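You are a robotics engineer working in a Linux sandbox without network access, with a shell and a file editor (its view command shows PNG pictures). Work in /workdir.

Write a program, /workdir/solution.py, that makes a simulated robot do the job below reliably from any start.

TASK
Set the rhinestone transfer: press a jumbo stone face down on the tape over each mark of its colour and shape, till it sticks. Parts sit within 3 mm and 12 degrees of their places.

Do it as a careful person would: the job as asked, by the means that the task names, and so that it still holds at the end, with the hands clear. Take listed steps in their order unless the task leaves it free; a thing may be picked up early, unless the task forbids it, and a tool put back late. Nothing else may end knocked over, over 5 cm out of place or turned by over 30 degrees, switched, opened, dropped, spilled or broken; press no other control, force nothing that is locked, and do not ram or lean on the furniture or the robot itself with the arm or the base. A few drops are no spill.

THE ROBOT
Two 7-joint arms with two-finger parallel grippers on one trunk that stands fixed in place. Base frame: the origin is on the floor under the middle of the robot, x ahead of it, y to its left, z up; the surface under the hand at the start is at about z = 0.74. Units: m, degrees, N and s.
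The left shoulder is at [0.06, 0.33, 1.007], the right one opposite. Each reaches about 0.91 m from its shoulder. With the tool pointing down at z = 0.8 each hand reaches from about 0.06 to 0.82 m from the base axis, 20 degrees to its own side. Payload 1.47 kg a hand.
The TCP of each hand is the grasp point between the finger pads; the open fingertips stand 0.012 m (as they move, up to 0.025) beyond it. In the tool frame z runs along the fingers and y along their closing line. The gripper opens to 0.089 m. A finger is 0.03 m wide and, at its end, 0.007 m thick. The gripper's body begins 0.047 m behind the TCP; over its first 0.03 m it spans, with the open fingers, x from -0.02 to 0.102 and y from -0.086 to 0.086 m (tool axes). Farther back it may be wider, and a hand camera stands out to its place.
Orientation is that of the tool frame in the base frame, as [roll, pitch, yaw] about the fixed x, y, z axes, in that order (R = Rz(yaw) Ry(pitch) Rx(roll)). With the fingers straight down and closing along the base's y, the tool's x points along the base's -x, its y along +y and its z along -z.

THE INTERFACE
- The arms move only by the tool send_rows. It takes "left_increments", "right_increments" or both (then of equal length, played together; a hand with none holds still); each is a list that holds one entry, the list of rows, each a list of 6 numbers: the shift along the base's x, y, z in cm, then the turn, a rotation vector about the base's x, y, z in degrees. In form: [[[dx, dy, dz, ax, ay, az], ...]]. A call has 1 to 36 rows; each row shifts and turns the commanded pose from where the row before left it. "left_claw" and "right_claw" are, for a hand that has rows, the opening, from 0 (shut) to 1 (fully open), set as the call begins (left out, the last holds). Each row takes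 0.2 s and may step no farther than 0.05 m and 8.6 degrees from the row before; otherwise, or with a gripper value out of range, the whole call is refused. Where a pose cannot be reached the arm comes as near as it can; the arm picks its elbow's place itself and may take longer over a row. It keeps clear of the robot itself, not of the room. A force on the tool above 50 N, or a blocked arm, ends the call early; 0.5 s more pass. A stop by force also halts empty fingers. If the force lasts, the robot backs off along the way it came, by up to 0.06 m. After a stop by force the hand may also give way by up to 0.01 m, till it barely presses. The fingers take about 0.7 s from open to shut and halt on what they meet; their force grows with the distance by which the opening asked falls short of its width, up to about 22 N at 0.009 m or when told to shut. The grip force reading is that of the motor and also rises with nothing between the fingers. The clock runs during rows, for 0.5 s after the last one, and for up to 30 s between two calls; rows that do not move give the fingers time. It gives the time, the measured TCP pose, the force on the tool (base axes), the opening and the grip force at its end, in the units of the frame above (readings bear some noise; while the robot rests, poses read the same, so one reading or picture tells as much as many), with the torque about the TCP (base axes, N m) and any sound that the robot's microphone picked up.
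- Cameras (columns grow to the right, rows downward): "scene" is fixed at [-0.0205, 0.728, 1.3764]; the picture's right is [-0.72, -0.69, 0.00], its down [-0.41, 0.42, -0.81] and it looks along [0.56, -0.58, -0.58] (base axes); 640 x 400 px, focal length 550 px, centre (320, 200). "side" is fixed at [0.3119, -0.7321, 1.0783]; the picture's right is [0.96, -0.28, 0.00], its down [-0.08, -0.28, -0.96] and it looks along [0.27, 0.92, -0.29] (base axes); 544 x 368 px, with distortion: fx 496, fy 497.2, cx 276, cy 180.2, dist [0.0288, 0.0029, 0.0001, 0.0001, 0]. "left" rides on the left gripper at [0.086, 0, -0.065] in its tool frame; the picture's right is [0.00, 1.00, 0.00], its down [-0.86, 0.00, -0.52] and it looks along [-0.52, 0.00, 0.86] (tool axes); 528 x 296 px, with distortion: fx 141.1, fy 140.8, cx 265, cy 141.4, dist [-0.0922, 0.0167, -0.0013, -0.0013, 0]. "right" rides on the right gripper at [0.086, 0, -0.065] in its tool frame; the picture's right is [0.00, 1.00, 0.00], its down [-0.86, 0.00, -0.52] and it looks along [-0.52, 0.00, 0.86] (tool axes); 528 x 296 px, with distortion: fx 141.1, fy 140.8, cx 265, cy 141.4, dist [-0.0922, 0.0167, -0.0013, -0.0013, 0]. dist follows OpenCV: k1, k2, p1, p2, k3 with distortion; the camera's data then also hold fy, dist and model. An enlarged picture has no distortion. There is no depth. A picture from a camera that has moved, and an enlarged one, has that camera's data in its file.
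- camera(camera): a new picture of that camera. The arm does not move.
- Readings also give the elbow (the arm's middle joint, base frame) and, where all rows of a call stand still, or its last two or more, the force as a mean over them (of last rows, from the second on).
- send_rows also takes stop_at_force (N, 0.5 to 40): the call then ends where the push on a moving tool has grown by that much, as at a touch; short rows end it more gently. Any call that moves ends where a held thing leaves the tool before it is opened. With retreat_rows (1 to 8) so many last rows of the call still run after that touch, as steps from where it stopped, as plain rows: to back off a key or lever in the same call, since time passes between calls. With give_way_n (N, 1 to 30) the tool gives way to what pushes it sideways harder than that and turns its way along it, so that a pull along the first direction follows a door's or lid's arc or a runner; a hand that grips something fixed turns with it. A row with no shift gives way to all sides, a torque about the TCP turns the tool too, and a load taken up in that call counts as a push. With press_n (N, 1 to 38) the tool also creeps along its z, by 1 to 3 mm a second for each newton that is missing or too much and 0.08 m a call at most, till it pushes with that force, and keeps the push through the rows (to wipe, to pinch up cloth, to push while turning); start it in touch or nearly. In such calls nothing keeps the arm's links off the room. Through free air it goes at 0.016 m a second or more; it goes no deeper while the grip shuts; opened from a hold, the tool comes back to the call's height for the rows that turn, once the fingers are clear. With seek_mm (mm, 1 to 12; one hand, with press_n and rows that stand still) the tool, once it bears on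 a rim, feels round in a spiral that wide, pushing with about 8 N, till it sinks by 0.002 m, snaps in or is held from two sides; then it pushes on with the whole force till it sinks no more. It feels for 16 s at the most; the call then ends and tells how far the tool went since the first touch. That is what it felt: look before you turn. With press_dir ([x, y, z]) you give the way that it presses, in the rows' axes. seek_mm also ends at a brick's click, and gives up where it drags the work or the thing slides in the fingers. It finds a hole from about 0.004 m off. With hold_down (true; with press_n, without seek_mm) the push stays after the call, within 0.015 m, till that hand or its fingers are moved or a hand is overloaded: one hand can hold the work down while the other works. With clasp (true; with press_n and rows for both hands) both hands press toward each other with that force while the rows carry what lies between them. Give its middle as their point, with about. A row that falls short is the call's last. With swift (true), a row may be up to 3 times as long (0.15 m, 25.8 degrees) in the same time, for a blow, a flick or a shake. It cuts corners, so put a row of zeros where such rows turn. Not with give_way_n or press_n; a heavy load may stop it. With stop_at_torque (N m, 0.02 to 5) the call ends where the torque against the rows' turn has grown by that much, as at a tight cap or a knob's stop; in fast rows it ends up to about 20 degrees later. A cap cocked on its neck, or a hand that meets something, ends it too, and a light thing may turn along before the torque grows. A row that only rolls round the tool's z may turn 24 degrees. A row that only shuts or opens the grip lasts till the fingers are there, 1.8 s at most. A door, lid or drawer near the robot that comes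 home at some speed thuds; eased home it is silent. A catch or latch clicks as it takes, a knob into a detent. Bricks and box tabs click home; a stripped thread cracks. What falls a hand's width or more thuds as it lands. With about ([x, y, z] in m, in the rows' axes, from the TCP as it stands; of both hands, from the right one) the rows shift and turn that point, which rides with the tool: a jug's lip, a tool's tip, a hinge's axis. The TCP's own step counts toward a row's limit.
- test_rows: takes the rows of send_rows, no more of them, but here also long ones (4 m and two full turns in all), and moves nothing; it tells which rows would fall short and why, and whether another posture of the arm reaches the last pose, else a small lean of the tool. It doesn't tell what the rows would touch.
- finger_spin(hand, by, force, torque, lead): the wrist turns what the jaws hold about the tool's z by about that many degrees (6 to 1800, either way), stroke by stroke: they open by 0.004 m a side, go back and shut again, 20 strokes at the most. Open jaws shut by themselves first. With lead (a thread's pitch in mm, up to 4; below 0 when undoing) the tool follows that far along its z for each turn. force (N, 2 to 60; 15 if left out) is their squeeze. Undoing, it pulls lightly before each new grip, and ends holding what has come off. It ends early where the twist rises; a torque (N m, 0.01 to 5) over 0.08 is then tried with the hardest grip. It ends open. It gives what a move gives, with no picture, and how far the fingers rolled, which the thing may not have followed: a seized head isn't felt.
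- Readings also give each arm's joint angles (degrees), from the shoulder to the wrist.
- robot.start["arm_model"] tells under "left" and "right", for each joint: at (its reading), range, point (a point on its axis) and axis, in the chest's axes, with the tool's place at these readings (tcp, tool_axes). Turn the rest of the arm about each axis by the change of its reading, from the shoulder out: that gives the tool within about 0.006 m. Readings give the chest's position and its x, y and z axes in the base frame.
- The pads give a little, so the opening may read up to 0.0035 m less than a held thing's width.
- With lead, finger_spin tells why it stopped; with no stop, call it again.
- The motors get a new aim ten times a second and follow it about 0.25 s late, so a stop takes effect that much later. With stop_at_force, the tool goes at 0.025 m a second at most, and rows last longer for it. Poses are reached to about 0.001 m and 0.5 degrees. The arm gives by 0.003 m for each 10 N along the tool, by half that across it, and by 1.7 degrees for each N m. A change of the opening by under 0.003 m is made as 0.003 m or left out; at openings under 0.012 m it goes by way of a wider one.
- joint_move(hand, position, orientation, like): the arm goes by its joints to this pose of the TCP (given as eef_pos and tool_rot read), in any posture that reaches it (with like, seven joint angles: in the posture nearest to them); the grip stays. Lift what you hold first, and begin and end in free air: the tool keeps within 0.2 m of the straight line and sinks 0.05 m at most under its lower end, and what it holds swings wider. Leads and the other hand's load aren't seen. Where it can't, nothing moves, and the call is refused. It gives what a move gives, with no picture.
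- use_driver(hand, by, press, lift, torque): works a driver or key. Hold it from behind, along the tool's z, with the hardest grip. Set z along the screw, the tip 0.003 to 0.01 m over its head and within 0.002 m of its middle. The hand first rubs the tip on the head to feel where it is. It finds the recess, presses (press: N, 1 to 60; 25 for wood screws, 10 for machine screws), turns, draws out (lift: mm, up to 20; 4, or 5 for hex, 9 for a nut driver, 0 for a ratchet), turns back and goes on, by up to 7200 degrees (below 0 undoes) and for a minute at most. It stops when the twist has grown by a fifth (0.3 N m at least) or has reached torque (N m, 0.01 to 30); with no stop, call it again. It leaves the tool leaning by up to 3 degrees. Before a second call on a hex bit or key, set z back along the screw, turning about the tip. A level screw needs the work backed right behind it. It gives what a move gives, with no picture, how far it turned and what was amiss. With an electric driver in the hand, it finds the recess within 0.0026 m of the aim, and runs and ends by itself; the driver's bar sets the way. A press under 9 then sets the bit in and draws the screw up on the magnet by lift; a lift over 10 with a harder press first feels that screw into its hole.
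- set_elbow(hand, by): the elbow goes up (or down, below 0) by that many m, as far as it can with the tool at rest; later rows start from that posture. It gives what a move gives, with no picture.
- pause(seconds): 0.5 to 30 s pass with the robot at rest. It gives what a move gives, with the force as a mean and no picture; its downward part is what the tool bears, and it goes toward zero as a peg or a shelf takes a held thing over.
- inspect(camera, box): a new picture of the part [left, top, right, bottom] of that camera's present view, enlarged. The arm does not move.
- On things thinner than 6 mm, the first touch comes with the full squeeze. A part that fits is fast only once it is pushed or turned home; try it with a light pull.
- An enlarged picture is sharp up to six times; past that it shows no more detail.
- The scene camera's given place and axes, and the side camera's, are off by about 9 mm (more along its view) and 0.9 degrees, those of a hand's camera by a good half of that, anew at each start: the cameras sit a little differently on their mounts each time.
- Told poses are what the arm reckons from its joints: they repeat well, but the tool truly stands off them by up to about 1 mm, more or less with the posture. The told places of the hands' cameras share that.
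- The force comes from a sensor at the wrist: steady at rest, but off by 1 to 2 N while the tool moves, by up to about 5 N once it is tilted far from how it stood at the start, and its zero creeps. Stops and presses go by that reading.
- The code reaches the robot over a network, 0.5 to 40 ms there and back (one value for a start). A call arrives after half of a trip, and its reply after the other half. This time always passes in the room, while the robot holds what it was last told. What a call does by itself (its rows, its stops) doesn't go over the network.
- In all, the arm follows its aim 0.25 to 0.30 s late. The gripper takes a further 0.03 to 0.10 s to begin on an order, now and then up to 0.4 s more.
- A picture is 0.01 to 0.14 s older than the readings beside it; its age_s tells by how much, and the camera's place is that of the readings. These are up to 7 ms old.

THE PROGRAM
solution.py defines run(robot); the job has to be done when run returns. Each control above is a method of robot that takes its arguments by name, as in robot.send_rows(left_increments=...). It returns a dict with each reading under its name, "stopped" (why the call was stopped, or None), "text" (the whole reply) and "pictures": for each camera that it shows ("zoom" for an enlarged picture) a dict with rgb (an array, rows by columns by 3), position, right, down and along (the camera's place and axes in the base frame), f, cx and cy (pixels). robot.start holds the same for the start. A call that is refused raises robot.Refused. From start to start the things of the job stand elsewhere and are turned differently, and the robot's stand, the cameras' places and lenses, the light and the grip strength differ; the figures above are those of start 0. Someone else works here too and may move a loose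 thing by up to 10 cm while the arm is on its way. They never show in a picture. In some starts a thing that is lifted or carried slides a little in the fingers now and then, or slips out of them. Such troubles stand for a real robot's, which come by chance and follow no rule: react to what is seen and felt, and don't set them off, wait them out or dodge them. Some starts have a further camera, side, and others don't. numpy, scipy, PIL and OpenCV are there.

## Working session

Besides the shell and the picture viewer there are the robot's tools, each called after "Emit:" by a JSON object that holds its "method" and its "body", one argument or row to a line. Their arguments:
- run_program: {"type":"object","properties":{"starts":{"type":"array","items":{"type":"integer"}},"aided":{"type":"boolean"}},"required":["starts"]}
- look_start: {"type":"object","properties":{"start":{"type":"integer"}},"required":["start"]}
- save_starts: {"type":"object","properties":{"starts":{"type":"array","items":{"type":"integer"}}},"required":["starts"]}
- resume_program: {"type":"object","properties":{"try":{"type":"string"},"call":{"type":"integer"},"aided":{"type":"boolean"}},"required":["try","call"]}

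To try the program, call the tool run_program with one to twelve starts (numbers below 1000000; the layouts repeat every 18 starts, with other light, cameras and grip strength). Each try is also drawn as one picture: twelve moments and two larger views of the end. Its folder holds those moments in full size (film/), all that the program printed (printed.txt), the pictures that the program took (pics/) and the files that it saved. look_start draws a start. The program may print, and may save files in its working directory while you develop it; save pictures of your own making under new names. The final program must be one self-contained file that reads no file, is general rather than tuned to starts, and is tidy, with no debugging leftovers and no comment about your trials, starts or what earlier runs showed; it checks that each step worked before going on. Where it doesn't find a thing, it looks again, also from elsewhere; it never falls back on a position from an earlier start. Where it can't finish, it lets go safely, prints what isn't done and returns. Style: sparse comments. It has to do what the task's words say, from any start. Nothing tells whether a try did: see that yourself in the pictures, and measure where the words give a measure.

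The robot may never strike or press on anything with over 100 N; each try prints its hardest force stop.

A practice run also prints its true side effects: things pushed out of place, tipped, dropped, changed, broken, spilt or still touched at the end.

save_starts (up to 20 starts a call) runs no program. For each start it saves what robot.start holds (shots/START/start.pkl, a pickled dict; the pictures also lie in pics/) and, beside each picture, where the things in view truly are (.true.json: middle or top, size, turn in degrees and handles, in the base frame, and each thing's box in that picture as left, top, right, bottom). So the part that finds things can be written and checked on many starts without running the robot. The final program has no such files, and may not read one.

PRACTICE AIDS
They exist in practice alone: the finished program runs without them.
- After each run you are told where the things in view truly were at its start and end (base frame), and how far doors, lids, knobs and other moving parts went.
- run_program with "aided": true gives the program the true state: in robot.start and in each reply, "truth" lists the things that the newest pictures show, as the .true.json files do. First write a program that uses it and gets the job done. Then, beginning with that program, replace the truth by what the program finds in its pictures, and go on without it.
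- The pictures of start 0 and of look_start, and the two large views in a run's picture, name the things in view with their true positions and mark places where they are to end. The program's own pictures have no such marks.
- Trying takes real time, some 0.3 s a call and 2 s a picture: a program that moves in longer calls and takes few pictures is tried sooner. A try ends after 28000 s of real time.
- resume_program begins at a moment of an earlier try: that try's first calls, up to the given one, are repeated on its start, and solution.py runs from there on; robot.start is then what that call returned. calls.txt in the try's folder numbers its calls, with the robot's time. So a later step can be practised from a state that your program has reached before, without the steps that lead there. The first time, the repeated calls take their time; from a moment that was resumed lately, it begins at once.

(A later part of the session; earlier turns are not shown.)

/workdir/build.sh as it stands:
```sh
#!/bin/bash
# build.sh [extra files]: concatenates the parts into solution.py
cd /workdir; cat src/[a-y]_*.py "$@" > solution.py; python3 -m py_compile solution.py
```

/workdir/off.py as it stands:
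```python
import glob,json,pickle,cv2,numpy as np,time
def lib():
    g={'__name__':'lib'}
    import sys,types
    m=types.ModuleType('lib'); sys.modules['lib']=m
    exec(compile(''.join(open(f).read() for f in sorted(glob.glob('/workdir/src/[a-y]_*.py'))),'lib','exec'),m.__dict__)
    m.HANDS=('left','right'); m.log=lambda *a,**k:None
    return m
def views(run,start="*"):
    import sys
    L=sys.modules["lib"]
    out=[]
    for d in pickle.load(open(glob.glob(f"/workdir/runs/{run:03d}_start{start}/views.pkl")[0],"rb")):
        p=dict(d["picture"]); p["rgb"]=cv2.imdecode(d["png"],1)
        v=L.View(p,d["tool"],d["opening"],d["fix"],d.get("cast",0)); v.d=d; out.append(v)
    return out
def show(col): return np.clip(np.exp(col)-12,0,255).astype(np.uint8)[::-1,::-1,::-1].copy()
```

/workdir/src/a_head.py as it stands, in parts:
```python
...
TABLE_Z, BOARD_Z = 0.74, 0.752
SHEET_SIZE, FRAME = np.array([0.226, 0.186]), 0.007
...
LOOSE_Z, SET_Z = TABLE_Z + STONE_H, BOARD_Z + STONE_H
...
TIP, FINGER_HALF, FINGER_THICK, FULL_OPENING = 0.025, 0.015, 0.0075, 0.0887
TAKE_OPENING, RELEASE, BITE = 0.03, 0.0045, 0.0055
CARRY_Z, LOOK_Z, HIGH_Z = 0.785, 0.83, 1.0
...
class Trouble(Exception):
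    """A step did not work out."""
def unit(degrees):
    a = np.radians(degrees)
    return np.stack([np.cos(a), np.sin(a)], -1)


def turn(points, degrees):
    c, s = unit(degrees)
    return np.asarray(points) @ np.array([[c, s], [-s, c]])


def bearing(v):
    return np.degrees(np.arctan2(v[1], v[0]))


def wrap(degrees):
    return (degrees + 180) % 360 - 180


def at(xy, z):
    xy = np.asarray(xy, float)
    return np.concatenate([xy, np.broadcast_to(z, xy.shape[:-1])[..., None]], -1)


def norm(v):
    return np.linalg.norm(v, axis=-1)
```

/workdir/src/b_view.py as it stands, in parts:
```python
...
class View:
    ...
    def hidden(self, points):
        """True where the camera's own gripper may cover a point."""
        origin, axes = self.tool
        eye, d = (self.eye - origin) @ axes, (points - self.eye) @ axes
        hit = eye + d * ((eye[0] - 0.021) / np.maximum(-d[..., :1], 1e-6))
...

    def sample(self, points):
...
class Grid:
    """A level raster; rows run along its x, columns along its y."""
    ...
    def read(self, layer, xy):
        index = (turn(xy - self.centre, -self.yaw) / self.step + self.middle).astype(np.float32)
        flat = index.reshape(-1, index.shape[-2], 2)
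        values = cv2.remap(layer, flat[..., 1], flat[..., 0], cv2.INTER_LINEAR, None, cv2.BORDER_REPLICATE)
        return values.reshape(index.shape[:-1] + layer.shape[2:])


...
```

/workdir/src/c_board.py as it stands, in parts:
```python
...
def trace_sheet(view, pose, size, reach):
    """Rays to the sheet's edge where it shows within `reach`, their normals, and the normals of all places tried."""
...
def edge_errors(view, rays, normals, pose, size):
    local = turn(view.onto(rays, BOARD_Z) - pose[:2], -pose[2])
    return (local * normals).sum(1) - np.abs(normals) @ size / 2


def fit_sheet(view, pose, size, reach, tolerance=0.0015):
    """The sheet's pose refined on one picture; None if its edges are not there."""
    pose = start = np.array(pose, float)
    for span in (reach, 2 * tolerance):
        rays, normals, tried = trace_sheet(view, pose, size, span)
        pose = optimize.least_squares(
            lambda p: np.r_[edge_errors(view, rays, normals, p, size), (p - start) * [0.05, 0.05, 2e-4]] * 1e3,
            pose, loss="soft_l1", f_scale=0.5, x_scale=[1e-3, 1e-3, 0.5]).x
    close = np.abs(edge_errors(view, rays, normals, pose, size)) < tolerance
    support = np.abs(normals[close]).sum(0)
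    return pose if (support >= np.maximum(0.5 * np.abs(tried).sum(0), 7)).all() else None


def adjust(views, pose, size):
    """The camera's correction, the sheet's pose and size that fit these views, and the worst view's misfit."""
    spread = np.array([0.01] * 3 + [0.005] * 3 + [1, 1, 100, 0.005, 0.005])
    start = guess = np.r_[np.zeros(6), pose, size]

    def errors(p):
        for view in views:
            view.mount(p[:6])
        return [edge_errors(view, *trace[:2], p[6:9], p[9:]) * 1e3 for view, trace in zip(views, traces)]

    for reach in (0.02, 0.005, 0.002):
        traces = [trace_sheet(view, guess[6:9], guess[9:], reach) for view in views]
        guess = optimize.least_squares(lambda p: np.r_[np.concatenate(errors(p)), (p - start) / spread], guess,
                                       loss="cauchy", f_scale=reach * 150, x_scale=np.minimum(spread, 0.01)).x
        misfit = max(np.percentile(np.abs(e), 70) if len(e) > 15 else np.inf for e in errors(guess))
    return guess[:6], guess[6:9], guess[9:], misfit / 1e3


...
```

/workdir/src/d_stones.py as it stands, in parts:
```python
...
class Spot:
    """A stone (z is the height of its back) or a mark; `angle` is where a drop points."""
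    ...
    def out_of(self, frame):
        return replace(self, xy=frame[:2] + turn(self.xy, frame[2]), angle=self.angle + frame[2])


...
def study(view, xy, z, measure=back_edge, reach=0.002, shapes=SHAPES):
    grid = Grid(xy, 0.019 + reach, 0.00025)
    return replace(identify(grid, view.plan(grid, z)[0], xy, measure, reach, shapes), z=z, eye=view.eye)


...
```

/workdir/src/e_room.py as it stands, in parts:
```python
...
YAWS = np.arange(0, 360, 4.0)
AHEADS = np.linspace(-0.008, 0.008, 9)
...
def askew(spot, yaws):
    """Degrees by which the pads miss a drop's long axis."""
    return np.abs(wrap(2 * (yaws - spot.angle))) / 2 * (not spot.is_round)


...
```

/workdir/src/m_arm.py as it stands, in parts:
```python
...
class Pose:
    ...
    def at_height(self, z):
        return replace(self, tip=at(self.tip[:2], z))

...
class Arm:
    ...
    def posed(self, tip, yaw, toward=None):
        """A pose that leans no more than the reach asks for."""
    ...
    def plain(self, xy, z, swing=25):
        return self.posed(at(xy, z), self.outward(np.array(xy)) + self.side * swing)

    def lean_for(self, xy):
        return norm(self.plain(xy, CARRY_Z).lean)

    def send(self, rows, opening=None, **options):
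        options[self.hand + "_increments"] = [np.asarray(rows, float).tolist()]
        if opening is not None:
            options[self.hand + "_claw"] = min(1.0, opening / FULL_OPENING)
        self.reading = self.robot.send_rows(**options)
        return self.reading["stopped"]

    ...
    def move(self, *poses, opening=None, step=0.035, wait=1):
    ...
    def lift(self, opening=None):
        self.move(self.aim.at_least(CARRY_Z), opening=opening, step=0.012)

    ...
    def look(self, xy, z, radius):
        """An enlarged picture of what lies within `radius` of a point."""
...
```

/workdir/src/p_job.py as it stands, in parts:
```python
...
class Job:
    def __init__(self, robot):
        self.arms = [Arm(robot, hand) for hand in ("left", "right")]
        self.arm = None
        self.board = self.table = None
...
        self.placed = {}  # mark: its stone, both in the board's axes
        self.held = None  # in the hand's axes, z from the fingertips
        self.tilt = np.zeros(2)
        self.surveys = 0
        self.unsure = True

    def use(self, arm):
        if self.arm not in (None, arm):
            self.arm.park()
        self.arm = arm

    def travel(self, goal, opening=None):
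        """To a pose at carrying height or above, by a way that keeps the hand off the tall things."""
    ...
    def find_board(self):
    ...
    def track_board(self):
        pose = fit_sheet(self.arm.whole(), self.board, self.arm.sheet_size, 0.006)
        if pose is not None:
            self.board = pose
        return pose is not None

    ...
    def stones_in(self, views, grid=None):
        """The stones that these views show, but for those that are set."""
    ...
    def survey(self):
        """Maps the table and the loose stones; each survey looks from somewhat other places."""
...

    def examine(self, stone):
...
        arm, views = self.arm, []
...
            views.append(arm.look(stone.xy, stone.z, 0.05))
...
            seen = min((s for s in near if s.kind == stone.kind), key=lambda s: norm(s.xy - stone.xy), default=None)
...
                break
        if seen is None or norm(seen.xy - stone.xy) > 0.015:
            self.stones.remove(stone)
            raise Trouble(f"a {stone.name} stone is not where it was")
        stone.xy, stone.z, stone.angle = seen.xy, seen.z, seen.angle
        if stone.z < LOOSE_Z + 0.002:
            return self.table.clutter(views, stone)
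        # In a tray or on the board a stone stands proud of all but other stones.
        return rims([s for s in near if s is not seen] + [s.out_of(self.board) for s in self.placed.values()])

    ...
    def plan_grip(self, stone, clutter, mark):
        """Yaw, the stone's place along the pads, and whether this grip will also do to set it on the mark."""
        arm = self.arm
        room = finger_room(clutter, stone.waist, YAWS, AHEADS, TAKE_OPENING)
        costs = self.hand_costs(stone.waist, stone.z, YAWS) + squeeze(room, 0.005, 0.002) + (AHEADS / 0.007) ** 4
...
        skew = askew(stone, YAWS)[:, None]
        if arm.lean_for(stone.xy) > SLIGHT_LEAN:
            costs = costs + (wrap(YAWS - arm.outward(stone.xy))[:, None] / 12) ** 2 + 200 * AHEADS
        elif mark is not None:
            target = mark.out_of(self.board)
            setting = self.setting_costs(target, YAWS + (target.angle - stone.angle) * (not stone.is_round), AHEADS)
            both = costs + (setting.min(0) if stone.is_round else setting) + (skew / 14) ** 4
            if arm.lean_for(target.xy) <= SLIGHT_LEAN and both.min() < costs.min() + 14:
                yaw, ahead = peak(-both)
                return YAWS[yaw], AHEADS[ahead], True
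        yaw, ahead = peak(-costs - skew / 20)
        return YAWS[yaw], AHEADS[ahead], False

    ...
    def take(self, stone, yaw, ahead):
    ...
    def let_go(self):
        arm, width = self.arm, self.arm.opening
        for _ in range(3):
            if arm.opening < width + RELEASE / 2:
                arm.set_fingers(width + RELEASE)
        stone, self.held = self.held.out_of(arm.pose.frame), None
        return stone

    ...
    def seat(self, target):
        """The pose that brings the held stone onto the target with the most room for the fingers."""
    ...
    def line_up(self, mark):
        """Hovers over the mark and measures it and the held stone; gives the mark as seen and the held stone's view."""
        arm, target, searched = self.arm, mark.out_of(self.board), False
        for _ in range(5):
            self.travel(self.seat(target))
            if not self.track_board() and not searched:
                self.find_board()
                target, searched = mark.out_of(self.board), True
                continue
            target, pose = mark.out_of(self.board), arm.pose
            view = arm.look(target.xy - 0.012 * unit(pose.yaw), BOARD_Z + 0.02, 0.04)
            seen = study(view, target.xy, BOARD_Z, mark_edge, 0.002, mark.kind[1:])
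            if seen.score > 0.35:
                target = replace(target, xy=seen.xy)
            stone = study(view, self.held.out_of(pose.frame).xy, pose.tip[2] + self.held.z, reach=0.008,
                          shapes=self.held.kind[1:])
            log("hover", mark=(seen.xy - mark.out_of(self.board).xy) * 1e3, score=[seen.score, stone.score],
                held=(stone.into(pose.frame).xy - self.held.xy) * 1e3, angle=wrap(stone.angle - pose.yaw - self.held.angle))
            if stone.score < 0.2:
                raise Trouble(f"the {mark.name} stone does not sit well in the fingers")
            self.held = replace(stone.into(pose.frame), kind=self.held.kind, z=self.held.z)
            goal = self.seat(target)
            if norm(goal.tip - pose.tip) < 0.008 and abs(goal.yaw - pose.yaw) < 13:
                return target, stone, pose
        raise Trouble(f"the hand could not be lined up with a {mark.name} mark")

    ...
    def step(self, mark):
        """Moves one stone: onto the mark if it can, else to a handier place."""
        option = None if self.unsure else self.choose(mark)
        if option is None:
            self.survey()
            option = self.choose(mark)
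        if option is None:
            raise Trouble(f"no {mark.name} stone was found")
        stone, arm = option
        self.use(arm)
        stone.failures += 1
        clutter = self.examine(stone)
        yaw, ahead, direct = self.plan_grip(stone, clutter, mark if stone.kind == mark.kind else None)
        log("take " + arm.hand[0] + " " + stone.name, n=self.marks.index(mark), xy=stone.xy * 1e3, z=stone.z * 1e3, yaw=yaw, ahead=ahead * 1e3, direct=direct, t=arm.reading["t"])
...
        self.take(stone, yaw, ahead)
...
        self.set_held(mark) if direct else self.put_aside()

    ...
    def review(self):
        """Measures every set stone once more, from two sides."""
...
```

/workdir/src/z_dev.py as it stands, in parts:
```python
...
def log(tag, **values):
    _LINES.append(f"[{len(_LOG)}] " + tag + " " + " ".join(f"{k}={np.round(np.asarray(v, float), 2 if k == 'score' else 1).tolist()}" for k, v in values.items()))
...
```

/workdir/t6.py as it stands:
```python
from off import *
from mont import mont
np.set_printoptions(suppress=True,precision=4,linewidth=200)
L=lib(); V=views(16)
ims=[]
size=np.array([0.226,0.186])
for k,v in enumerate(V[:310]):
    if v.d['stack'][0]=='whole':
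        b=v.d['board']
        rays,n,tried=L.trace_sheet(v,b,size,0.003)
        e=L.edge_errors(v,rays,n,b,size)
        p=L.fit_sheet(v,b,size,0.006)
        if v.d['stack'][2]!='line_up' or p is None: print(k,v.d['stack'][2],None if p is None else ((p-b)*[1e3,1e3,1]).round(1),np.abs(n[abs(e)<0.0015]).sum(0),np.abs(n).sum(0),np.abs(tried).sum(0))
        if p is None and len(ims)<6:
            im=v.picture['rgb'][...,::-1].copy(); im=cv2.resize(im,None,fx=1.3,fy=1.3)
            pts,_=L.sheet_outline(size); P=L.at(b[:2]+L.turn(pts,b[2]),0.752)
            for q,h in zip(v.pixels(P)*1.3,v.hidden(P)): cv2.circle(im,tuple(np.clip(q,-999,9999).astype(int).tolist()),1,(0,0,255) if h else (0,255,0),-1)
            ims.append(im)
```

View /workdir/v/m1.png

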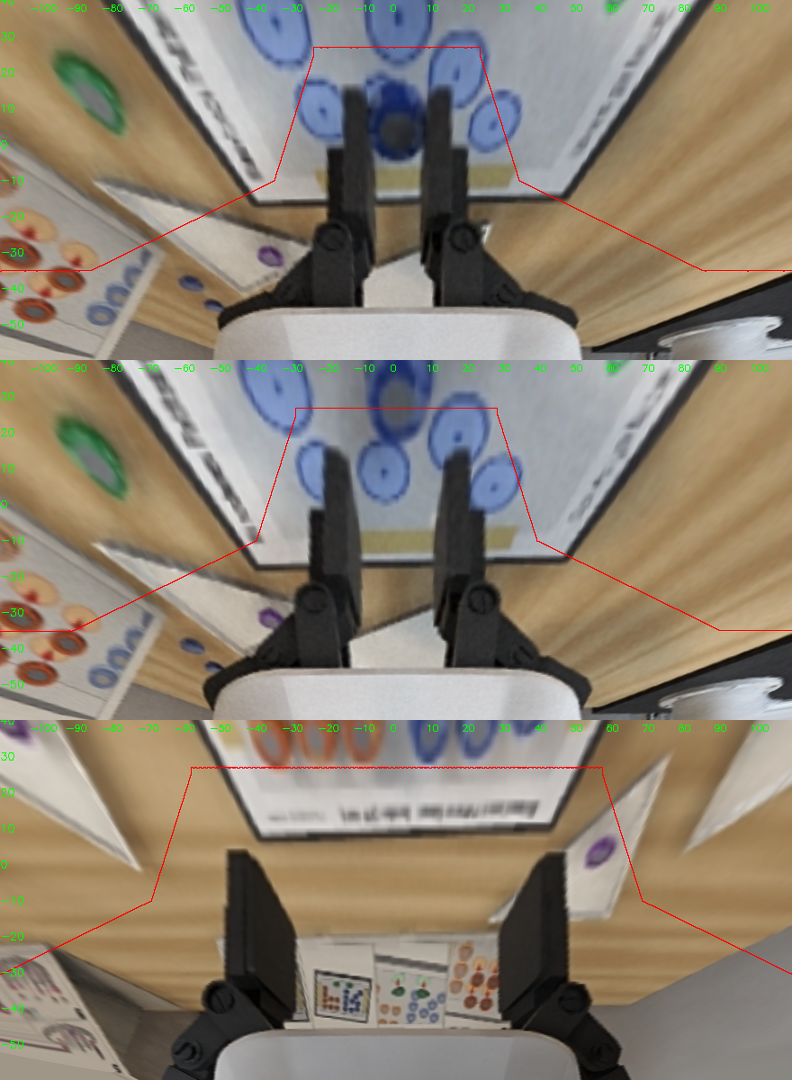

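```bash
cd /workdir; python3 - <<'E'
s=open('src/b_view.py').read()
s=s.replace('''        half = self.opening / 2 + np.interp(hit[..., 2], [-0.035, -0.01, 0.025], [0.075, 0.024, 0.013])
        return (hit[..., 2] < -0.035) | ((hit[..., 2] < TIP + 0.002) & (np.abs(hit[..., 1]) < half))
''','''        aside, height = np.abs(hit[..., 1]) - self.opening / 2, hit[..., 2]
        fingers = aside < np.interp(height, [-0.04, -0.022, 0.016], [0.045, 0.018, 0.009])
        return (height < -0.04) | (fingers & (height < 0.023 - 0.13 * self.opening))
''')
open('src/b_view.py','w').write(s)
s=open('src/p_job.py').read()
old=s[s.index("    def examine(self, stone):"):s.index("        if stone.z < LOOSE_Z + 0.002:")]
new='''    def examine(self, stone):
        """Looks at a stone from two sides or more; gives the points that the fingers have to keep off."""
        arm, views = self.arm, []
        yaw = arm.plain(stone.xy, LOOK_Z).yaw
        side = np.sign((arm.aim.tip[:2] - stone.xy) @ unit(yaw + 90)) or 1
        for offset in ((-0.005, 0.04 * side), (-0.005, -0.04 * side), (0.03, 0)):
            self.travel(arm.posed(at(stone.xy + turn(offset, yaw), LOOK_Z), yaw), TAKE_OPENING)
            views.append(arm.look(stone.xy, stone.z, 0.05))
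            near = self.stones_in(views, Grid(stone.xy, 0.06, 0.0007)) if len(views) > 1 else []
            seen = min((s for s in near if s.kind == stone.kind), key=lambda s: norm(s.xy - stone.xy), default=None)
            if seen is not None and seen.score > 1:
                break
        if seen is None or norm(seen.xy - stone.xy) > 0.015:
            self.stones.remove(stone)
            raise Trouble(f"a {stone.name} stone is not where it was")
        stone.xy, stone.z, stone.angle = seen.xy, seen.z, seen.angle
'''
s=s.replace(old,new)
s=s.replace('''        skew = askew(stone, YAWS)[:, None]
''','''        for xy, yaw, ahead in self.failed_grips:
            if norm(xy - stone.xy) < 0.005:
                costs += 30 * np.exp(-(wrap(2 * (YAWS - yaw))[:, None] / 40) ** 2 - ((AHEADS - ahead) / 0.01) ** 2)
        skew = askew(stone, YAWS)[:, None]
''')
s=s.replace('''        self.take(stone, yaw, ahead)
''','''        self.failed_grips.append((stone.xy, yaw, ahead))
        self.take(stone, yaw, ahead)
        self.failed_grips.pop()
''')
s=s.replace("        self.marks, self.stones = [], []\n","        self.marks, self.stones, self.failed_grips = [], [], []\n")
open('src/p_job.py','w').write(s)
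E
cat > src/zz_kick.py <<'E'


def after(robot, job):
    """Practice only: an unpressed control stone is dropped on the sheet, the board is jolted, and all is measured again."""
    before = {m: s.xy.copy() for m, s in job.placed.items()}
    control = None
    spare = [(s, a) for s in job.stones for a in job.arms if s.kind[0] == "purple" and a.side * s.xy[1] > -0.1 and a.lean_for(s.xy) < 3]
    if spare:
        stone, arm = spare[0]
        job.use(arm)
        yaw, ahead, _ = job.plan_grip(stone, job.examine(stone), None)
        job.take(stone, yaw, ahead)
        control = Spot(stone.kind, np.array([0.035, -0.028]), 0.0)
        job.travel(job.seat(control.out_of(job.board)))
        arm.move(arm.aim.at_height(SET_Z - job.held.z + 0.0025), step=0.006)
        job.let_go(); arm.lift()
        job.placed[control] = control
        job.judge = lambda mark, stone, slack: job.placed.__setitem__(mark, stone)
        job.review()
        before = {m: s.xy.copy() for m, s in job.placed.items()}
    arm = job.arm
    job.find_board(); job.survey()
    sides = [unit(job.board[2] + a) * (SHEET_SIZE[a // 90 % 2] / 2 + FRAME) for a in (0, 90, 180, 270)]
    side = min(sides, key=lambda v: v[0]); n = side / norm(side)
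    job.use(job.arms[0]); arm = job.arm
    pose = arm.posed(at(job.board[:2] + side + n * 0.05, 0.8), bearing(-n))
    job.travel(pose, 0)
    arm.move(pose.at_height(0.7445), step=0.01)
    arm.send([[*(-n * 6.0), 0, 0, 0, 0], [0] * 6], swift=True)
    arm.aim = arm.pose
    arm.move(replace(arm.aim, tip=arm.aim.tip + [*(n * 0.02), 0])); arm.lift()
    old = job.board.copy()
    job.judge = lambda mark, stone, slack: job.placed.__setitem__(mark, stone)
    job.review()
    log("kick review", board=(job.board - old) * [1e3, 1e3, 1], control=control is not None,
        moved=[norm(job.placed[m].xy - xy) * 1e3 if m in job.placed else 99 for m, xy in before.items()])
E
./build.sh src/z_dev.py src/zz_kick.py; sed -i 's/^mont(ims.*//' t6.py; python3 t6.py | grep None
```

```text
85 set_held None [ 4. 40.] [ 4. 43.] [ 4. 43.]
87 set_held None [ 2. 43.] [ 4. 43.] [ 4. 43.]
114 line_up None [ 4. 33.] [ 6. 44.] [ 6. 44.]
116 line_up None [ 5. 42.] [ 5. 44.] [ 5. 44.]
118 set_held None [ 2. 42.] [ 2. 42.] [ 2. 42.]
120 set_held None [ 3. 38.] [ 3. 43.] [ 3. 43.]
249 line_up None [ 5. 36.] [ 5. 36.] [ 8. 38.]
251 set_held None [ 2. 34.] [ 4. 34.] [ 6. 37.]
253 set_held None [ 4. 34.] [ 4. 34.] [ 7. 36.]
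258 line_up None [ 5. 41.] [ 5. 41.] [ 5. 41.]
260 line_up None [ 5. 41.] [ 5. 41.] [ 5. 41.]
262 set_held None [ 2. 41.] [ 2. 41.] [ 2. 41.]
264 set_held None [ 3. 41.] [ 3. 41.] [ 3. 41.]
269 line_up None [ 3. 36.] [ 3. 36.] [ 4. 41.]
271 line_up None [ 1. 36.] [ 1. 36.] [ 3. 41.]
273 set_held None [ 0. 34.] [ 0. 34.] [ 1. 39.]
275 set_held None [ 0. 35.] [ 0. 35.] [ 1. 40.]
280 line_up None [ 0. 46.] [ 0. 46.] [ 0. 46.]
282 line_up None [ 0. 46.] [ 0. 46.] [ 0. 46.]
284 set_held None [ 0. 44.] [ 0. 44.] [ 0. 44.]
286 set_held None [ 0. 45.] [ 0. 45.] [ 0. 45.]
```

```bash
cd /workdir; python3 - <<'E'
s=open('src/c_board.py').read()
old=s[s.index("def fit_sheet"):s.index("def adjust")]
new='''def fit_sheet(view, pose, size, reach, tolerance=0.0015):
    """The sheet's pose refined on one picture, as far as its edges are in view; None if they are not there."""
    pose = start = np.array(pose, float)
    for span in (reach, 2 * tolerance):
        rays, normals, tried = trace_sheet(view, pose, size, span)
        in_view = np.abs(tried).sum(0) >= 8
        used = np.abs(normals) @ in_view > 0
        rays, normals = rays[used], normals[used]
        pose = optimize.least_squares(
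            lambda p: np.r_[edge_errors(view, rays, normals, p, size), (p - start) * [0.05, 0.05, 2e-4]] * 1e3,
            pose, loss="soft_l1", f_scale=0.5, x_scale=[1e-3, 1e-3, 0.5]).x
    support = np.abs(normals[np.abs(edge_errors(view, rays, normals, pose, size)) < tolerance]).sum(0)
    return pose if support.sum() > 20 and (support >= 0.5 * np.abs(tried).sum(0))[in_view].all() else None


'''
open('src/c_board.py','w').write(s.replace(old,new))
s=open('src/p_job.py').read()
old=s[s.index("            if not self.track_board() and not searched:"):s.index("            stone = study(view, self.held.out_of")]
new='''            tracked = self.track_board()
            target, pose = mark.out_of(self.board), arm.pose
            view = arm.look(target.xy - 0.012 * unit(pose.yaw), BOARD_Z + 0.02, 0.04)
            seen = study(view, target.xy, BOARD_Z, mark_edge, 0.002, mark.kind[1:])
            if tracked and seen.score > 0.4 and seen.kind == mark.kind:
                target = replace(target, xy=seen.xy)
            elif not searched:
                self.find_board()
                target, searched = mark.out_of(self.board), True
                continue
'''
open('src/p_job.py','w').write(s.replace(old,new))
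E
./build.sh src/z_dev.py src/zz_kick.py; python3 t6.py | grep -c None;  python3 t6.py | awk 'NR%3==0' | head -20
```

```text
0
64 set_held [ 0.2  0.3 -0.1] [48. 27.] [48. 29.] [48. 29.]
85 set_held [ 0.7 -0.  -0. ] [ 4. 40.] [ 4. 43.] [ 4. 43.]
96 set_held [-0.2 -0.9 -0.4] [ 8. 38.] [ 8. 38.] [ 8. 38.]
120 set_held [0.9 0.  0.2] [ 3. 38.] [ 3. 43.] [ 3. 43.]
228 set_held [0.3 0.3 0.1] [36. 30.] [36. 30.] [36. 30.]
251 set_held [ 0.7 -0.   0.1] [ 2. 34.] [ 4. 34.] [ 6. 37.]
264 set_held [ 0.7 -0.   0. ] [ 3. 41.] [ 3. 41.] [ 3. 41.]
284 set_held [ 0.4 -0.   0. ] [ 0. 44.] [ 0. 44.] [ 0. 44.]
300 set_held [-0.1  0.6  0.2] [30. 33.] [31. 33.] [31. 33.]
```

Emit:
{"method": "run_program", "body": {
  "starts": [0,1,2,13],
  "aided": true
}}

```text
start 0: the program ran to its end; ended at 936 s after 754 calls; force stops 0; side effects: tr purple is still touched; picture: runs/017_start0/film.png
truly, at the start (base frame, m): pattern board middle [0.565, 0.085, 0.746], turned -90.0 degrees; jumbo orange stone middle [0.422, 0.043, 0.744], turned 66.0 degrees; jumbo orange stone middle [0.765, -0.195, 0.744], turned 132.0 degrees; jumbo orange stone middle [0.635, -0.086, 0.744], turned 88.0 degrees; jumbo orange stone middle [0.72, -0.077, 0.744], turned -96.0 degrees; jumbo orange stone middle [0.348, -0.196, 0.744], turned 41.0 degrees; jumbo orange stone middle [0.412, -0.084, 0.744], turned 87.0 degrees; jumbo orange stone middle [0.715, -0.157, 0.744], turned 136.0 degrees; jumbo orange stone middle [0.443, -0.176, 0.744], turned 71.0 degrees; jumbo blue stone middle [0.609, 0.391, 0.744], turned 7.0 degrees; jumbo blue stone middle [0.317, 0.233, 0.744], turned 140.0 degrees; jumbo blue stone middle [0.394, 0.163, 0.744], turned 104.0 degrees; jumbo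 blue stone middle [0.438, 0.342, 0.744], turned -88.0 degrees; jumbo blue stone middle [0.48, 0.488, 0.744], turned -2.0 degrees; jumbo blue stone middle [0.372, 0.301, 0.744], turned -106.0 degrees; jumbo blue stone middle [0.565, 0.289, 0.748], turned -15.0 degrees
truly, at the end (base frame, m): pattern board middle [0.565, 0.085, 0.746], turned -90.0 degrees; jumbo orange stone middle [0.582, 0.01, 0.757], turned 74.0 degrees; jumbo orange stone middle [0.61, 0.065, 0.756], turned 132.0 degrees; jumbo orange stone middle [0.572, 0.037, 0.757], turned -9.0 degrees; jumbo orange stone middle [0.571, 0.063, 0.756], turned 168.0 degrees; jumbo orange stone middle [0.611, 0.01, 0.756], turned 36.0 degrees; jumbo orange stone middle [0.529, 0.009, 0.756], turned 75.0 degrees; jumbo orange stone middle [0.61, 0.036, 0.756], turned 56.0 degrees; jumbo orange stone middle [0.556, 0.01, 0.756], turned 59.0 degrees; jumbo blue stone middle [0.602, 0.154, 0.757], turned -54.0 degrees; jumbo blue stone middle [0.583, 0.101, 0.757], turned 124.0 degrees; jumbo blue stone middle [0.556, 0.102, 0.756], turned 108.0 degrees; jumbo blue stone middle [0.529, 0.101, 0.757], turned -111.0 degrees; jumbo blue stone middle [0.525, 0.162, 0.756], turned 75.0 degrees; jumbo blue stone middle [0.611, 0.102, 0.756], turned -119.0 degrees; jumbo blue stone middle [0.568, 0.128, 0.757], turned 48.0 degrees
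[76] Trying again: the fingers did not get hold of a blue round stone.
[110] Trying again: a blue round stone is not where it was.
[276] All 20 stones are set.
[279] Traceback (most recent call last):
  File "solution.py", line 1161, in run
    if "after" in globals(): after(robot, _JOB[0])
                             ~~~~~^^^^^^^^^^^^^^^^
  File "solution.py", line 1181, in after
    job.travel(job.seat(control.out_of(job.board)))
               ~~~~~~~~^^^^^^^^^^^^^^^^^^^^^^^^^^^
  File "solution.py", line 934, in seat
    raise Trouble(f"the fingers have no room at a {target.name} mark with this grip")
<run_path>.Trouble: the fingers have no room at a purple round mark with this grip

[276] review err=[0.4, 0.9, 0.5, 0.4, 0.7, 1.1, 0.8, 0.8, 0.9, 1.7, 0.6, 1.3, 0.4, 0.3, 0.8, 0.2, 1.3, 1.2, 0.9, 1.0] angle=[-5.2, 0.3]

start 1: the program ran to its end; ended at 977 s after 778 calls; force stops 0; side effects: tr purple is still touched; picture: runs/017_start1/film.png
truly, at the start (base frame, m): pattern board middle [0.565, -0.065, 0.746], turned -90.0 degrees; jumbo orange stone middle [0.433, -0.046, 0.744], turned 57.0 degrees; jumbo orange stone middle [0.638, -0.215, 0.744], turned -51.0 degrees; jumbo orange stone middle [0.741, -0.221, 0.744], turned -74.0 degrees; jumbo orange stone middle [0.702, -0.41, 0.744], turned 150.0 degrees; jumbo orange stone middle [0.361, -0.204, 0.744], turned -78.0 degrees; jumbo orange stone middle [0.723, -0.181, 0.744], turned 80.0 degrees; jumbo orange stone middle [0.418, -0.269, 0.744], turned 94.0 degrees; jumbo orange stone middle [0.752, -0.348, 0.744], turned 135.0 degrees; jumbo blue stone middle [0.413, 0.114, 0.744], turned 81.0 degrees; jumbo blue stone middle [0.541, 0.345, 0.744], turned -154.0 degrees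; jumbo blue stone middle [0.638, 0.308, 0.744], turned -108.0 degrees; jumbo blue stone middle [0.485, 0.331, 0.744], turned 136.0 degrees; jumbo blue stone middle [0.345, 0.141, 0.744], turned -13.0 degrees; jumbo blue stone middle [0.462, 0.156, 0.744], turned -129.0 degrees; jumbo blue stone middle [0.519, 0.263, 0.749], turned -150.0 degrees
truly, at the end (base frame, m): pattern board middle [0.565, -0.065, 0.746], turned -90.0 degrees; jumbo orange stone middle [0.556, -0.14, 0.756], turned 40.0 degrees; jumbo orange stone middle [0.584, -0.141, 0.756], turned -43.0 degrees; jumbo orange stone middle [0.572, -0.113, 0.757], turned -158.0 degrees; jumbo orange stone middle [0.611, -0.141, 0.757], turned 178.0 degrees; jumbo orange stone middle [0.529, -0.141, 0.757], turned -78.0 degrees; jumbo orange stone middle [0.609, -0.113, 0.756], turned 0.0 degrees; jumbo orange stone middle [0.61, -0.088, 0.756], turned -26.0 degrees; jumbo orange stone middle [0.572, -0.087, 0.756], turned 82.0 degrees; jumbo blue stone middle [0.556, -0.049, 0.756], turned 89.0 degrees; jumbo blue stone middle [0.576, 0.005, 0.757], turned -102.0 degrees; jumbo blue stone middle [0.603, 0.005, 0.757], turned -124.0 degrees; jumbo blue stone middle [0.583, -0.049, 0.756], turned 117.0 degrees; jumbo blue stone middle [0.529, -0.048, 0.757], turned -17.0 degrees; jumbo blue stone middle [0.61, -0.049, 0.756], turned -129.0 degrees; jumbo blue stone middle [0.568, -0.022, 0.756], turned -56.0 degrees
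[80] A blue round stone is 3.4 mm and 0 degrees off.
[138] Trying again: a orange round stone is not where it was.
[183] Trying again: a orange round stone is not where it was.
[280] All 20 stones are set.
[283] Traceback (most recent call last):
  File "solution.py", line 1161, in run
    if "after" in globals(): after(robot, _JOB[0])
                             ~~~~~^^^^^^^^^^^^^^^^
  File "solution.py", line 1181, in after
    job.travel(job.seat(control.out_of(job.board)))
               ~~~~~~~~^^^^^^^^^^^^^^^^^^^^^^^^^^^
  File "solution.py", line 934, in seat
    raise Trouble(f"the fingers have no room at a {target.name} mark with this grip")
<run_path>.Trouble: the fingers have no room at a purple round mark with this grip

[280] review err=[0.5, 0.6, 0.4, 0.5, 0.7, 1.4, 1.1, 1.2, 0.4, 0.9, 0.6, 0.7, 0.6, 0.8, 1.0, 0.4, 0.6, 0.7, 1.2, 1.1] angle=[0.0, 0.3]

start 2: the program ran to its end; ended at 980 s after 946 calls; force stops 0; side effects: none; picture: runs/017_start2/film.png
truly, at the start (base frame, m): pattern board middle [0.565, -0.065, 0.746], turned -90.0 degrees; jumbo orange stone middle [0.699, -0.082, 0.744], turned -83.0 degrees; jumbo orange stone middle [0.722, -0.168, 0.744], turned 108.0 degrees; jumbo orange stone middle [0.726, -0.207, 0.744], turned 100.0 degrees; jumbo orange stone middle [0.627, -0.233, 0.744], turned 14.0 degrees; jumbo orange stone middle [0.668, -0.393, 0.744], turned 31.0 degrees; jumbo orange stone middle [0.397, -0.284, 0.744], turned 11.0 degrees; jumbo orange stone middle [0.717, -0.35, 0.744], turned 16.0 degrees; jumbo orange stone middle [0.414, -0.135, 0.744], turned 171.0 degrees; jumbo blue stone middle [0.593, 0.106, 0.744], turned -25.0 degrees; jumbo blue stone middle [0.533, 0.11, 0.748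], turned -40.0 degrees; jumbo blue stone middle [0.55, 0.274, 0.744], turned 134.0 degrees; jumbo blue stone middle [0.578, 0.316, 0.744], turned -158.0 degrees; jumbo blue stone middle [0.691, 0.28, 0.744], turned -29.0 degrees; jumbo blue stone middle [0.417, -0.082, 0.744], turned 119.0 degrees; jumbo blue stone middle [0.347, -0.035, 0.744], turned 19.0 degrees
truly, at the end (base frame, m): pattern board middle [0.565, -0.065, 0.746], turned -90.0 degrees; jumbo orange stone middle [0.699, -0.082, 0.744], turned -83.0 degrees; jumbo orange stone middle [0.722, -0.168, 0.744], turned 108.0 degrees; jumbo orange stone middle [0.726, -0.207, 0.744], turned 100.0 degrees; jumbo orange stone middle [0.627, -0.233, 0.744], turned 14.0 degrees; jumbo orange stone middle [0.668, -0.393, 0.744], turned 31.0 degrees; jumbo orange stone middle [0.397, -0.284, 0.744], turned 11.0 degrees; jumbo orange stone middle [0.717, -0.35, 0.744], turned 16.0 degrees; jumbo orange stone middle [0.414, -0.135, 0.744], turned 171.0 degrees; jumbo blue stone middle [0.609, -0.021, 0.757], turned 143.0 degrees; jumbo blue stone middle [0.576, 0.004, 0.756], turned 28.0 degrees; jumbo blue stone middle [0.61, -0.049, 0.756], turned 63.0 degrees; jumbo blue stone middle [0.568, -0.022, 0.756], turned -84.0 degrees; jumbo blue stone middle [0.691, 0.28, 0.744], turned -29.0 degrees; jumbo blue stone middle [0.602, 0.003, 0.757], turned 147.0 degrees; jumbo blue stone middle [0.529, -0.049, 0.757], turned 51.0 degrees
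.45 1.  ].
[101] Trying again: the left arm did not get to [0.38 0.45 1.  ].
[101] Trying again: the left arm did not get to [0.38 0.45 1.  ].
[101] Trying again: the left arm did not get to [0.38 0.45 1.  ].
[101] Trying again: the left arm did not get to [0.38 0.45 1.  ].
[101] Trying again: the left arm did not get to [0.38 0.45 1.  ].
[101] Trying again: the left arm did not get to [0.38 0.45 1.  ].
[101] Trying again: the left arm did not get to [0.38 0.45 1.  ].
[101] Trying again: the left arm did not get to [0.38 0.45 1.  ].
[101] Trying again: the left arm did not get to [0.38 0.45 1.  ].
[101] Trying again: the left arm did not get to [0.38 0.45 1.  ].
[101] Trying again: the left arm did not get to [0.372 0.448 1.   ].
[101] Trying again: the left arm did not get to [0.4  0.38 1.  ].
[101] Trying again: the left arm did not get to [0.428 0.448 1.   ].
[101] Trying again: the left arm did not get to [0.36 0.42 1.  ].
[101] Trying again: the left arm did not get to [0.428 0.392 1.   ].
[101] Trying again: the left arm did not get to [0.4  0.46 1.  ].
[101] Trying again: the left arm did not get to [0.372 0.392 1.   ].
[101] Trying again: the left arm did not get to [0.44 0.42 1.  ].
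[101] Trying again: the left arm did not get to [0.372 0.448 1.   ].
[101] Trying again: the left arm did not get to [0.4  0.38 1.  ].
[101] Trying again: the left arm did not get to [0.428 0.448 1.   ].
[101] Trying again: the left arm did not get to [0.36 0.42 1.  ].
[101] Trying again: the left arm did not get to [0.38 0.45 1.  ].
[101] Trying again: the left arm did not get to [0.38 0.45 1.  ].
[101] Not done: blue round, blue round, orange round, orange round, orange round, orange round, orange round, orange round, orange round, orange round, green drop, green drop
[101] Traceback (most recent call last):
  File "solution.py", line 1161, in run
    if "after" in globals(): after(robot, _JOB[0])
                             ~~~~~^^^^^^^^^^^^^^^^
  File "solution.py", line 1177, in after
    job.use(arm)
    ~~~~~~~^^^^^
  File "solution.py", line 709, in use
    self.arm.park()
    ~~~~~~~~~~~~~^^
  File "solution.py", line 638, in park
    self.move(self.aim.at_least(HIGH_Z - 0.1), rest, opening=FULL_OPENING)
    ~~~~~~~~~^^^^^^^^^^^^^^^^^^^^^^^^^^^^^^^^^^^^^^^^^^^^^^^^^^^^^^^^^^^^^
  File "solution.py", line 630, in move
    raise Trouble(f"the {self.hand} arm did not get to {goal.tip.round(3)}")
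<run_path>.Trouble: the left arm did not get to [0.38 0.45 1.  ]

start 13: the program ran to its end; ended at 1213 s after 944 calls; force stops 0; side effects: tr purple is still touched; picture: runs/017_start13/film.png
truly, at the start (base frame, m): pattern board middle [0.665, -0.015, 0.746], turned -90.0 degrees; jumbo orange stone middle [0.484, 0.022, 0.744], turned -25.0 degrees; jumbo orange stone middle [0.573, -0.348, 0.744], turned 28.0 degrees; jumbo orange stone middle [0.83, -0.21, 0.744], turned 148.0 degrees; jumbo orange stone middle [0.443, -0.215, 0.744], turned -63.0 degrees; jumbo orange stone middle [0.511, -0.18, 0.744], turned -131.0 degrees; jumbo orange stone middle [0.626, -0.211, 0.748], turned 133.0 degrees; jumbo orange stone middle [0.706, -0.191, 0.744], turned 109.0 degrees; jumbo orange stone middle [0.553, -0.242, 0.744], turned -21.0 degrees; jumbo blue stone middle [0.84, 0.331, 0.744], turned -92.0 degrees; jumbo blue stone middle [0.714, 0.407, 0.744], turned -45.0 degrees; jumbo blue stone middle [0.404, 0.233, 0.744], turned -151.0 degrees; jumbo blue stone middle [0.663, 0.189, 0.748], turned 28.0 degrees; jumbo blue stone middle [0.479, 0.175, 0.744], turned 42.0 degrees; jumbo blue stone middle [0.552, 0.365, 0.744], turned 146.0 degrees; jumbo blue stone middle [0.564, 0.315, 0.744], turned 164.0 degrees
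truly, at the end (base frame, m): pattern board middle [0.666, -0.015, 0.746], turned -90.0 degrees; jumbo orange stone middle [0.672, -0.064, 0.757], turned -133.0 degrees; jumbo orange stone middle [0.63, -0.091, 0.756], turned 48.0 degrees; jumbo orange stone middle [0.71, -0.037, 0.756], turned 62.0 degrees; jumbo orange stone middle [0.683, -0.091, 0.757], turned -60.0 degrees; jumbo orange stone middle [0.709, -0.091, 0.756], turned -131.0 degrees; jumbo orange stone middle [0.71, -0.063, 0.756], turned 46.0 degrees; jumbo orange stone middle [0.672, -0.037, 0.757], turned 109.0 degrees; jumbo orange stone middle [0.656, -0.091, 0.756], turned -13.0 degrees; jumbo blue stone middle [0.626, 0.06, 0.756], turned 32.0 degrees; jumbo blue stone middle [0.646, 0.043, 0.757], turned 95.0 degrees; jumbo blue stone middle [0.629, 0.002, 0.756], turned -162.0 degrees; jumbo blue stone middle [0.71, 0.027, 0.756], turned 129.0 degrees; jumbo blue stone middle [0.657, 0.001, 0.756], turned 37.0 degrees; jumbo blue stone middle [0.683, 0.0, 0.756], turned 118.0 degrees; jumbo blue stone middle [0.71, 0.0, 0.756], turned 135.0 degrees
 0.26  0.83 ].
[256] Trying again: the left arm did not get to [0.807 0.26  0.83 ].
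[256] Trying again: the left arm did not get to [0.38 0.45 1.  ].
[256] Trying again: the left arm did not get to [0.428 0.392 1.   ].
[256] Trying again: the left arm did not get to [0.4  0.46 1.  ].
[256] Trying again: the left arm did not get to [0.372 0.392 1.   ].
[256] Trying again: the left arm did not get to [0.44 0.42 1.  ].
[256] Trying again: the left arm did not get to [0.372 0.448 1.   ].
[260] Trying again: the left arm did not get to [0.66 0.36 1.  ].
[264] Trying again: the left arm did not get to [0.688 0.428 1.   ].
[300] Trying again: the fingers met something beside a green drop stone.
[302] Trying again: the left arm did not get to [0.826 0.218 0.785].
[302] Trying again: the left arm did not get to [0.83  0.183 0.83 ].
[302] Trying again: the left arm did not get to [0.428 0.392 1.   ].
[302] Trying again: the left arm did not get to [0.4  0.46 1.  ].
[302] Trying again: the left arm did not get to [0.38 0.45 1.  ].
[302] Trying again: the left arm did not get to [0.372 0.392 1.   ].
[302] Trying again: the left arm did not get to [0.44 0.42 1.  ].
[302] Trying again: the left arm did not get to [0.372 0.448 1.   ].
[306] Trying again: the left arm did not get to [0.66 0.36 1.  ].
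[310] Trying again: the left arm did not get to [0.688 0.428 1.   ].
[346] Trying again: the fingers met something beside a green drop stone.
[348] Trying again: the left arm did not get to [0.817 0.226 0.785].
[348] Trying again: the left arm did not get to [0.807 0.26  0.83 ].
[348] Trying again: the left arm did not get to [0.428 0.392 1.   ].
[348] Trying again: the left arm did not get to [0.4  0.46 1.  ].
[348] Trying again: the left arm did not get to [0.372 0.392 1.   ].
[348] Trying again: the left arm did not get to [0.44 0.42 1.  ].
[348] Trying again: the left arm did not get to [0.38 0.45 1.  ].
[348] Not done: green drop, green drop
[351] Traceback (most recent call last):
  File "solution.py", line 1161, in run
    if "after" in globals(): after(robot, _JOB[0])
                             ~~~~~^^^^^^^^^^^^^^^^
  File "solution.py", line 1181, in after
    job.travel(job.seat(control.out_of(job.board)))
               ~~~~~~~~^^^^^^^^^^^^^^^^^^^^^^^^^^^
  File "solution.py", line 934, in seat
    raise Trouble(f"the fingers have no room at a {target.name} mark with this grip")
<run_path>.Trouble: the fingers have no room at a purple round mark with this grip
```

```bash
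cd /workdir; for s in 2 13; do echo == $s; grep -n -v -E " (hover|lay|press|check) " runs/017_start$s/log.txt | cut -c1-330 | awk '/did not get to/{n++; if(n>3) next} {print}' | head -42; done
```

```text
== 2
1:[45] survey br6(532,110,5) br2(347,-35,0) br9(592,106,0) br2(418,-81,0) br4(371,106,0) br3(347,258,0) br4(676,339,0) br5(691,280,0) br5(550,274,0) br7(578,316,0) gd4(457,184,0) gd4(756,155,0) od4(569,-129,4) or3(698,-82,0) or5(627,-233,0) or4(721,-168,0) or4(397,-284,0) or2(414,-135,0) or4(669,-393,0) or4(726,-207,0) or3(717,-
2:[47] take l blue round n=0.0 xy=[347.0, 257.7] z=749.0 yaw=4.0 ahead=0.0 direct=1.0 t=84.3
8:[54] take l blue round n=1.0 xy=[370.8, 105.6] z=749.0 yaw=344.0 ahead=4.0 direct=1.0 t=123.0
13:[61] take l blue round n=2.0 xy=[347.4, -35.1] z=749.0 yaw=328.0 ahead=2.0 direct=1.0 t=156.5
18:[68] take l blue round n=3.0 xy=[550.3, 273.8] z=749.0 yaw=60.0 ahead=-6.0 direct=1.0 t=190.2
23:[75] take l blue round n=4.0 xy=[578.5, 315.3] z=749.0 yaw=16.0 ahead=-6.0 direct=1.0 t=226.7
28:[82] take l blue round n=5.0 xy=[532.7, 109.7] z=753.8 yaw=356.0 ahead=-4.0 direct=1.0 t=262.1
33:[89] take l blue round n=6.0 xy=[417.3, -81.7] z=749.0 yaw=328.0 ahead=-4.0 direct=1.0 t=298.5
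38:[96] take l blue round n=7.0 xy=[592.5, 106.6] z=749.0 yaw=120.0 ahead=2.0 direct=1.0 t=331.6
43:[101] !! Trying again: the left arm did not get to [0.689 0.301 0.83 ].
44:[101] !! Trying again: the left arm did not get to [0.672 0.315 0.83 ].
45:[101] !! Trying again: the left arm did not get to [0.689 0.301 0.83 ].
263:[101] !! Not done: blue round, blue round, orange round, orange round, orange round, orange round, orange round, orange round, orange round, orange round, green drop, green drop
264:[101] !! Traceback (most recent call last):
265:  File "solution.py", line 1161, in run
266:    if "after" in globals(): after(robot, _JOB[0])
267:                             ~~~~~^^^^^^^^^^^^^^^^
268:  File "solution.py", line 1177, in after
269:    job.use(arm)
270:    ~~~~~~~^^^^^
271:  File "solution.py", line 709, in use
272:    self.arm.park()
273:    ~~~~~~~~~~~~~^^
274:  File "solution.py", line 638, in park
275:    self.move(self.aim.at_least(HIGH_Z - 0.1), rest, opening=FULL_OPENING)
276:    ~~~~~~~~~^^^^^^^^^^^^^^^^^^^^^^^^^^^^^^^^^^^^^^^^^^^^^^^^^^^^^^^^^^^^^
277:  File "solution.py", line 630, in move
280:
== 13
1:[45] survey br5(492,63,0) br4(663,188,4) br4(480,174,0) br4(405,233,0) br5(504,-63,0) br6(554,365,0) br2(716,406,0) br7(582,214,0) br7(565,315,0) br3(840,329,0) gd3(821,221,0) gd2(898,251,0) or4(443,-216,0) or4(485,22,0) or5(510,-181,0) or6(625,-211,4) or6(552,-242,0) or4(706,-191,0) or3(829,-212,0) or7(572,-347,0) pr5(632,-28
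2:[47] take l blue round n=0.0 xy=[403.9, 232.9] z=749.0 yaw=4.0 ahead=0.0 direct=1.0 t=87.2
7:[54] take l blue round n=1.0 xy=[479.6, 174.3] z=749.0 yaw=0.0 ahead=-2.0 direct=1.0 t=121.7
12:[61] take l blue round n=2.0 xy=[552.0, 364.8] z=749.0 yaw=24.0 ahead=-4.0 direct=1.0 t=156.1
17:[68] take l blue round n=3.0 xy=[564.4, 314.6] z=749.0 yaw=16.0 ahead=-4.0 direct=1.0 t=192.2
21:[71] !! Trying again: the left arm did not get to [ 0.722 -0.004  0.785].
22:[71] !! Trying again: the left arm did not get to [0.372 0.448 1.   ].
23:[71] !! Trying again: the left arm did not get to [0.4  0.38 1.  ].
26:[104] survey br4(503,-63,0) br6(492,63,0) br5(664,189,3) br6(582,214,0) br2(711,1,12) br4(717,406,0) br1(840,330,0) gd4(823,221,0) gd2(899,251,0) od1(667,-83,12) or2(442,-215,0) or5(511,-181,0) or4(706,-191,0) or3(485,21,0) or6(626,-212,4) or5(552,-242,0) or7(572,-347,0) or5(829,-211,0) pr4(704,-249,4) pr5(780,154,4) pr6(632,
27:[106] take r blue round n=3.0 xy=[710.6, 1.6] z=761.0 yaw=8.0 ahead=-2.0 direct=1.0 t=269.9
32:[113] take r blue round n=4.0 xy=[503.4, -63.2] z=749.0 yaw=12.0 ahead=6.0 direct=1.0 t=302.6
37:[120] take l blue round n=5.0 xy=[491.1, 62.4] z=749.0 yaw=348.0 ahead=-4.0 direct=1.0 t=346.3
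42:[127] take l blue round n=6.0 xy=[581.2, 214.7] z=749.0 yaw=156.0 ahead=-4.0 direct=1.0 t=381.3
47:[134] take l blue round n=7.0 xy=[663.5, 188.7] z=752.5 yaw=4.0 ahead=-2.0 direct=1.0 t=420.5
52:[141] take l blue round n=8.0 xy=[714.2, 406.8] z=749.0 yaw=24.0 ahead=-6.0 direct=1.0 t=458.8
57:[148] take l blue round n=9.0 xy=[840.9, 331.0] z=749.0 yaw=20.0 ahead=-4.0 direct=0.0 t=497.1
58:[151] take l blue round n=9.0 xy=[474.1, 128.5] z=749.0 yaw=352.0 ahead=-4.0 direct=1.0 t=522.6
63:[158] take r orange round n=10.0 xy=[443.3, -215.3] z=749.0 yaw=356.0 ahead=0.0 direct=1.0 t=565.7
68:[165] take r orange round n=11.0 xy=[510.9, -179.9] z=749.0 yaw=0.0 ahead=-2.0 direct=1.0 t=599.3
73:[172] take r orange round n=12.0 xy=[553.0, -241.3] z=749.0 yaw=352.0 ahead=2.0 direct=1.0 t=633.4
78:[179] take r orange round n=13.0 xy=[572.9, -347.1] z=749.0 yaw=340.0 ahead=2.0 direct=1.0 t=667.0
83:[186] take r orange round n=14.0 xy=[484.2, 21.7] z=749.0 yaw=20.0 ahead=6.0 direct=1.0 t=700.7
88:[193] take r orange round n=15.0 xy=[626.9, -210.7] z=752.5 yaw=352.0 ahead=4.0 direct=1.0 t=736.7
93:[200] take r orange round n=16.0 xy=[706.1, -190.3] z=749.0 yaw=272.0 ahead=4.0 direct=1.0 t=774.9
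98:[207] take r orange round n=17.0 xy=[830.1, -209.0] z=749.0 yaw=348.0 ahead=-4.0 direct=0.0 t=810.9
99:[210] take r orange round n=17.0 xy=[477.3, -123.5] z=749.0 yaw=8.0 ahead=4.0 direct=1.0 t=836.5
104:[217] take l green drop n=18.0 xy=[823.6, 222.9] z=749.0 yaw=312.0 ahead=8.0 direct=0.0 t=879.4
114:[254] survey bd1(658,36,12) gd3(822,221,0) gd1(898,251,0) od1(697,-88,12) od2(668,-82,7) pr4(633,-289,4) pr5(704,-250,4) pr3(779,154,4)
115:[256] take l green drop n=19.0 xy=[823.6, 222.8] z=749.0 yaw=332.0 ahead=8.0 direct=0.0 t=962.0
127:[297] survey bd1(658,36,12) gd3(822,221,0) gd1(898,251,0) od1(664,-80,12) od1(696,-100,12) pr4(633,-289,3) pr5(704,-250,3) pr2(781,154,4)
128:[299] take l green drop n=19.0 xy=[824.0, 222.9] z=749.0 yaw=12.0 ahead=-6.0 direct=0.0 t=1052.1
129:[300] !! Trying again: the fingers met something beside a green drop stone.
130:[302] take l green drop n=19.0 xy=[823.3, 222.8] z=749.0 yaw=332.0 ahead=-8.0 direct=0.0 t=1062.8
141:[343] survey bd1(658,37,12) gd3(822,221,0) gd1(898,251,0) od1(664,-80,12) od1(696,-100,12) pr4(633,-289,4) pr5(704,-250,4) pr2(781,154,4)
142:[345] take l green drop n=18.0 xy=[823.4, 223.0] z=749.0 yaw=12.0 ahead=8.0 direct=0.0 t=1151.9
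143:[346] !! Trying again: the fingers met something beside a green drop stone.
144:[348] take l green drop n=19.0 xy=[823.6, 222.8] z=749.0 yaw=296.0 ahead=4.0 direct=0.0 t=1163.0
152:[348] !! Not done: green drop, green drop
153:[351] !! Traceback (most recent call last):
154:  File "solution.py", line 1161, in run
155:    if "after" in globals(): after(robot, _JOB[0])
156:                             ~~~~~^^^^^^^^^^^^^^^^
```

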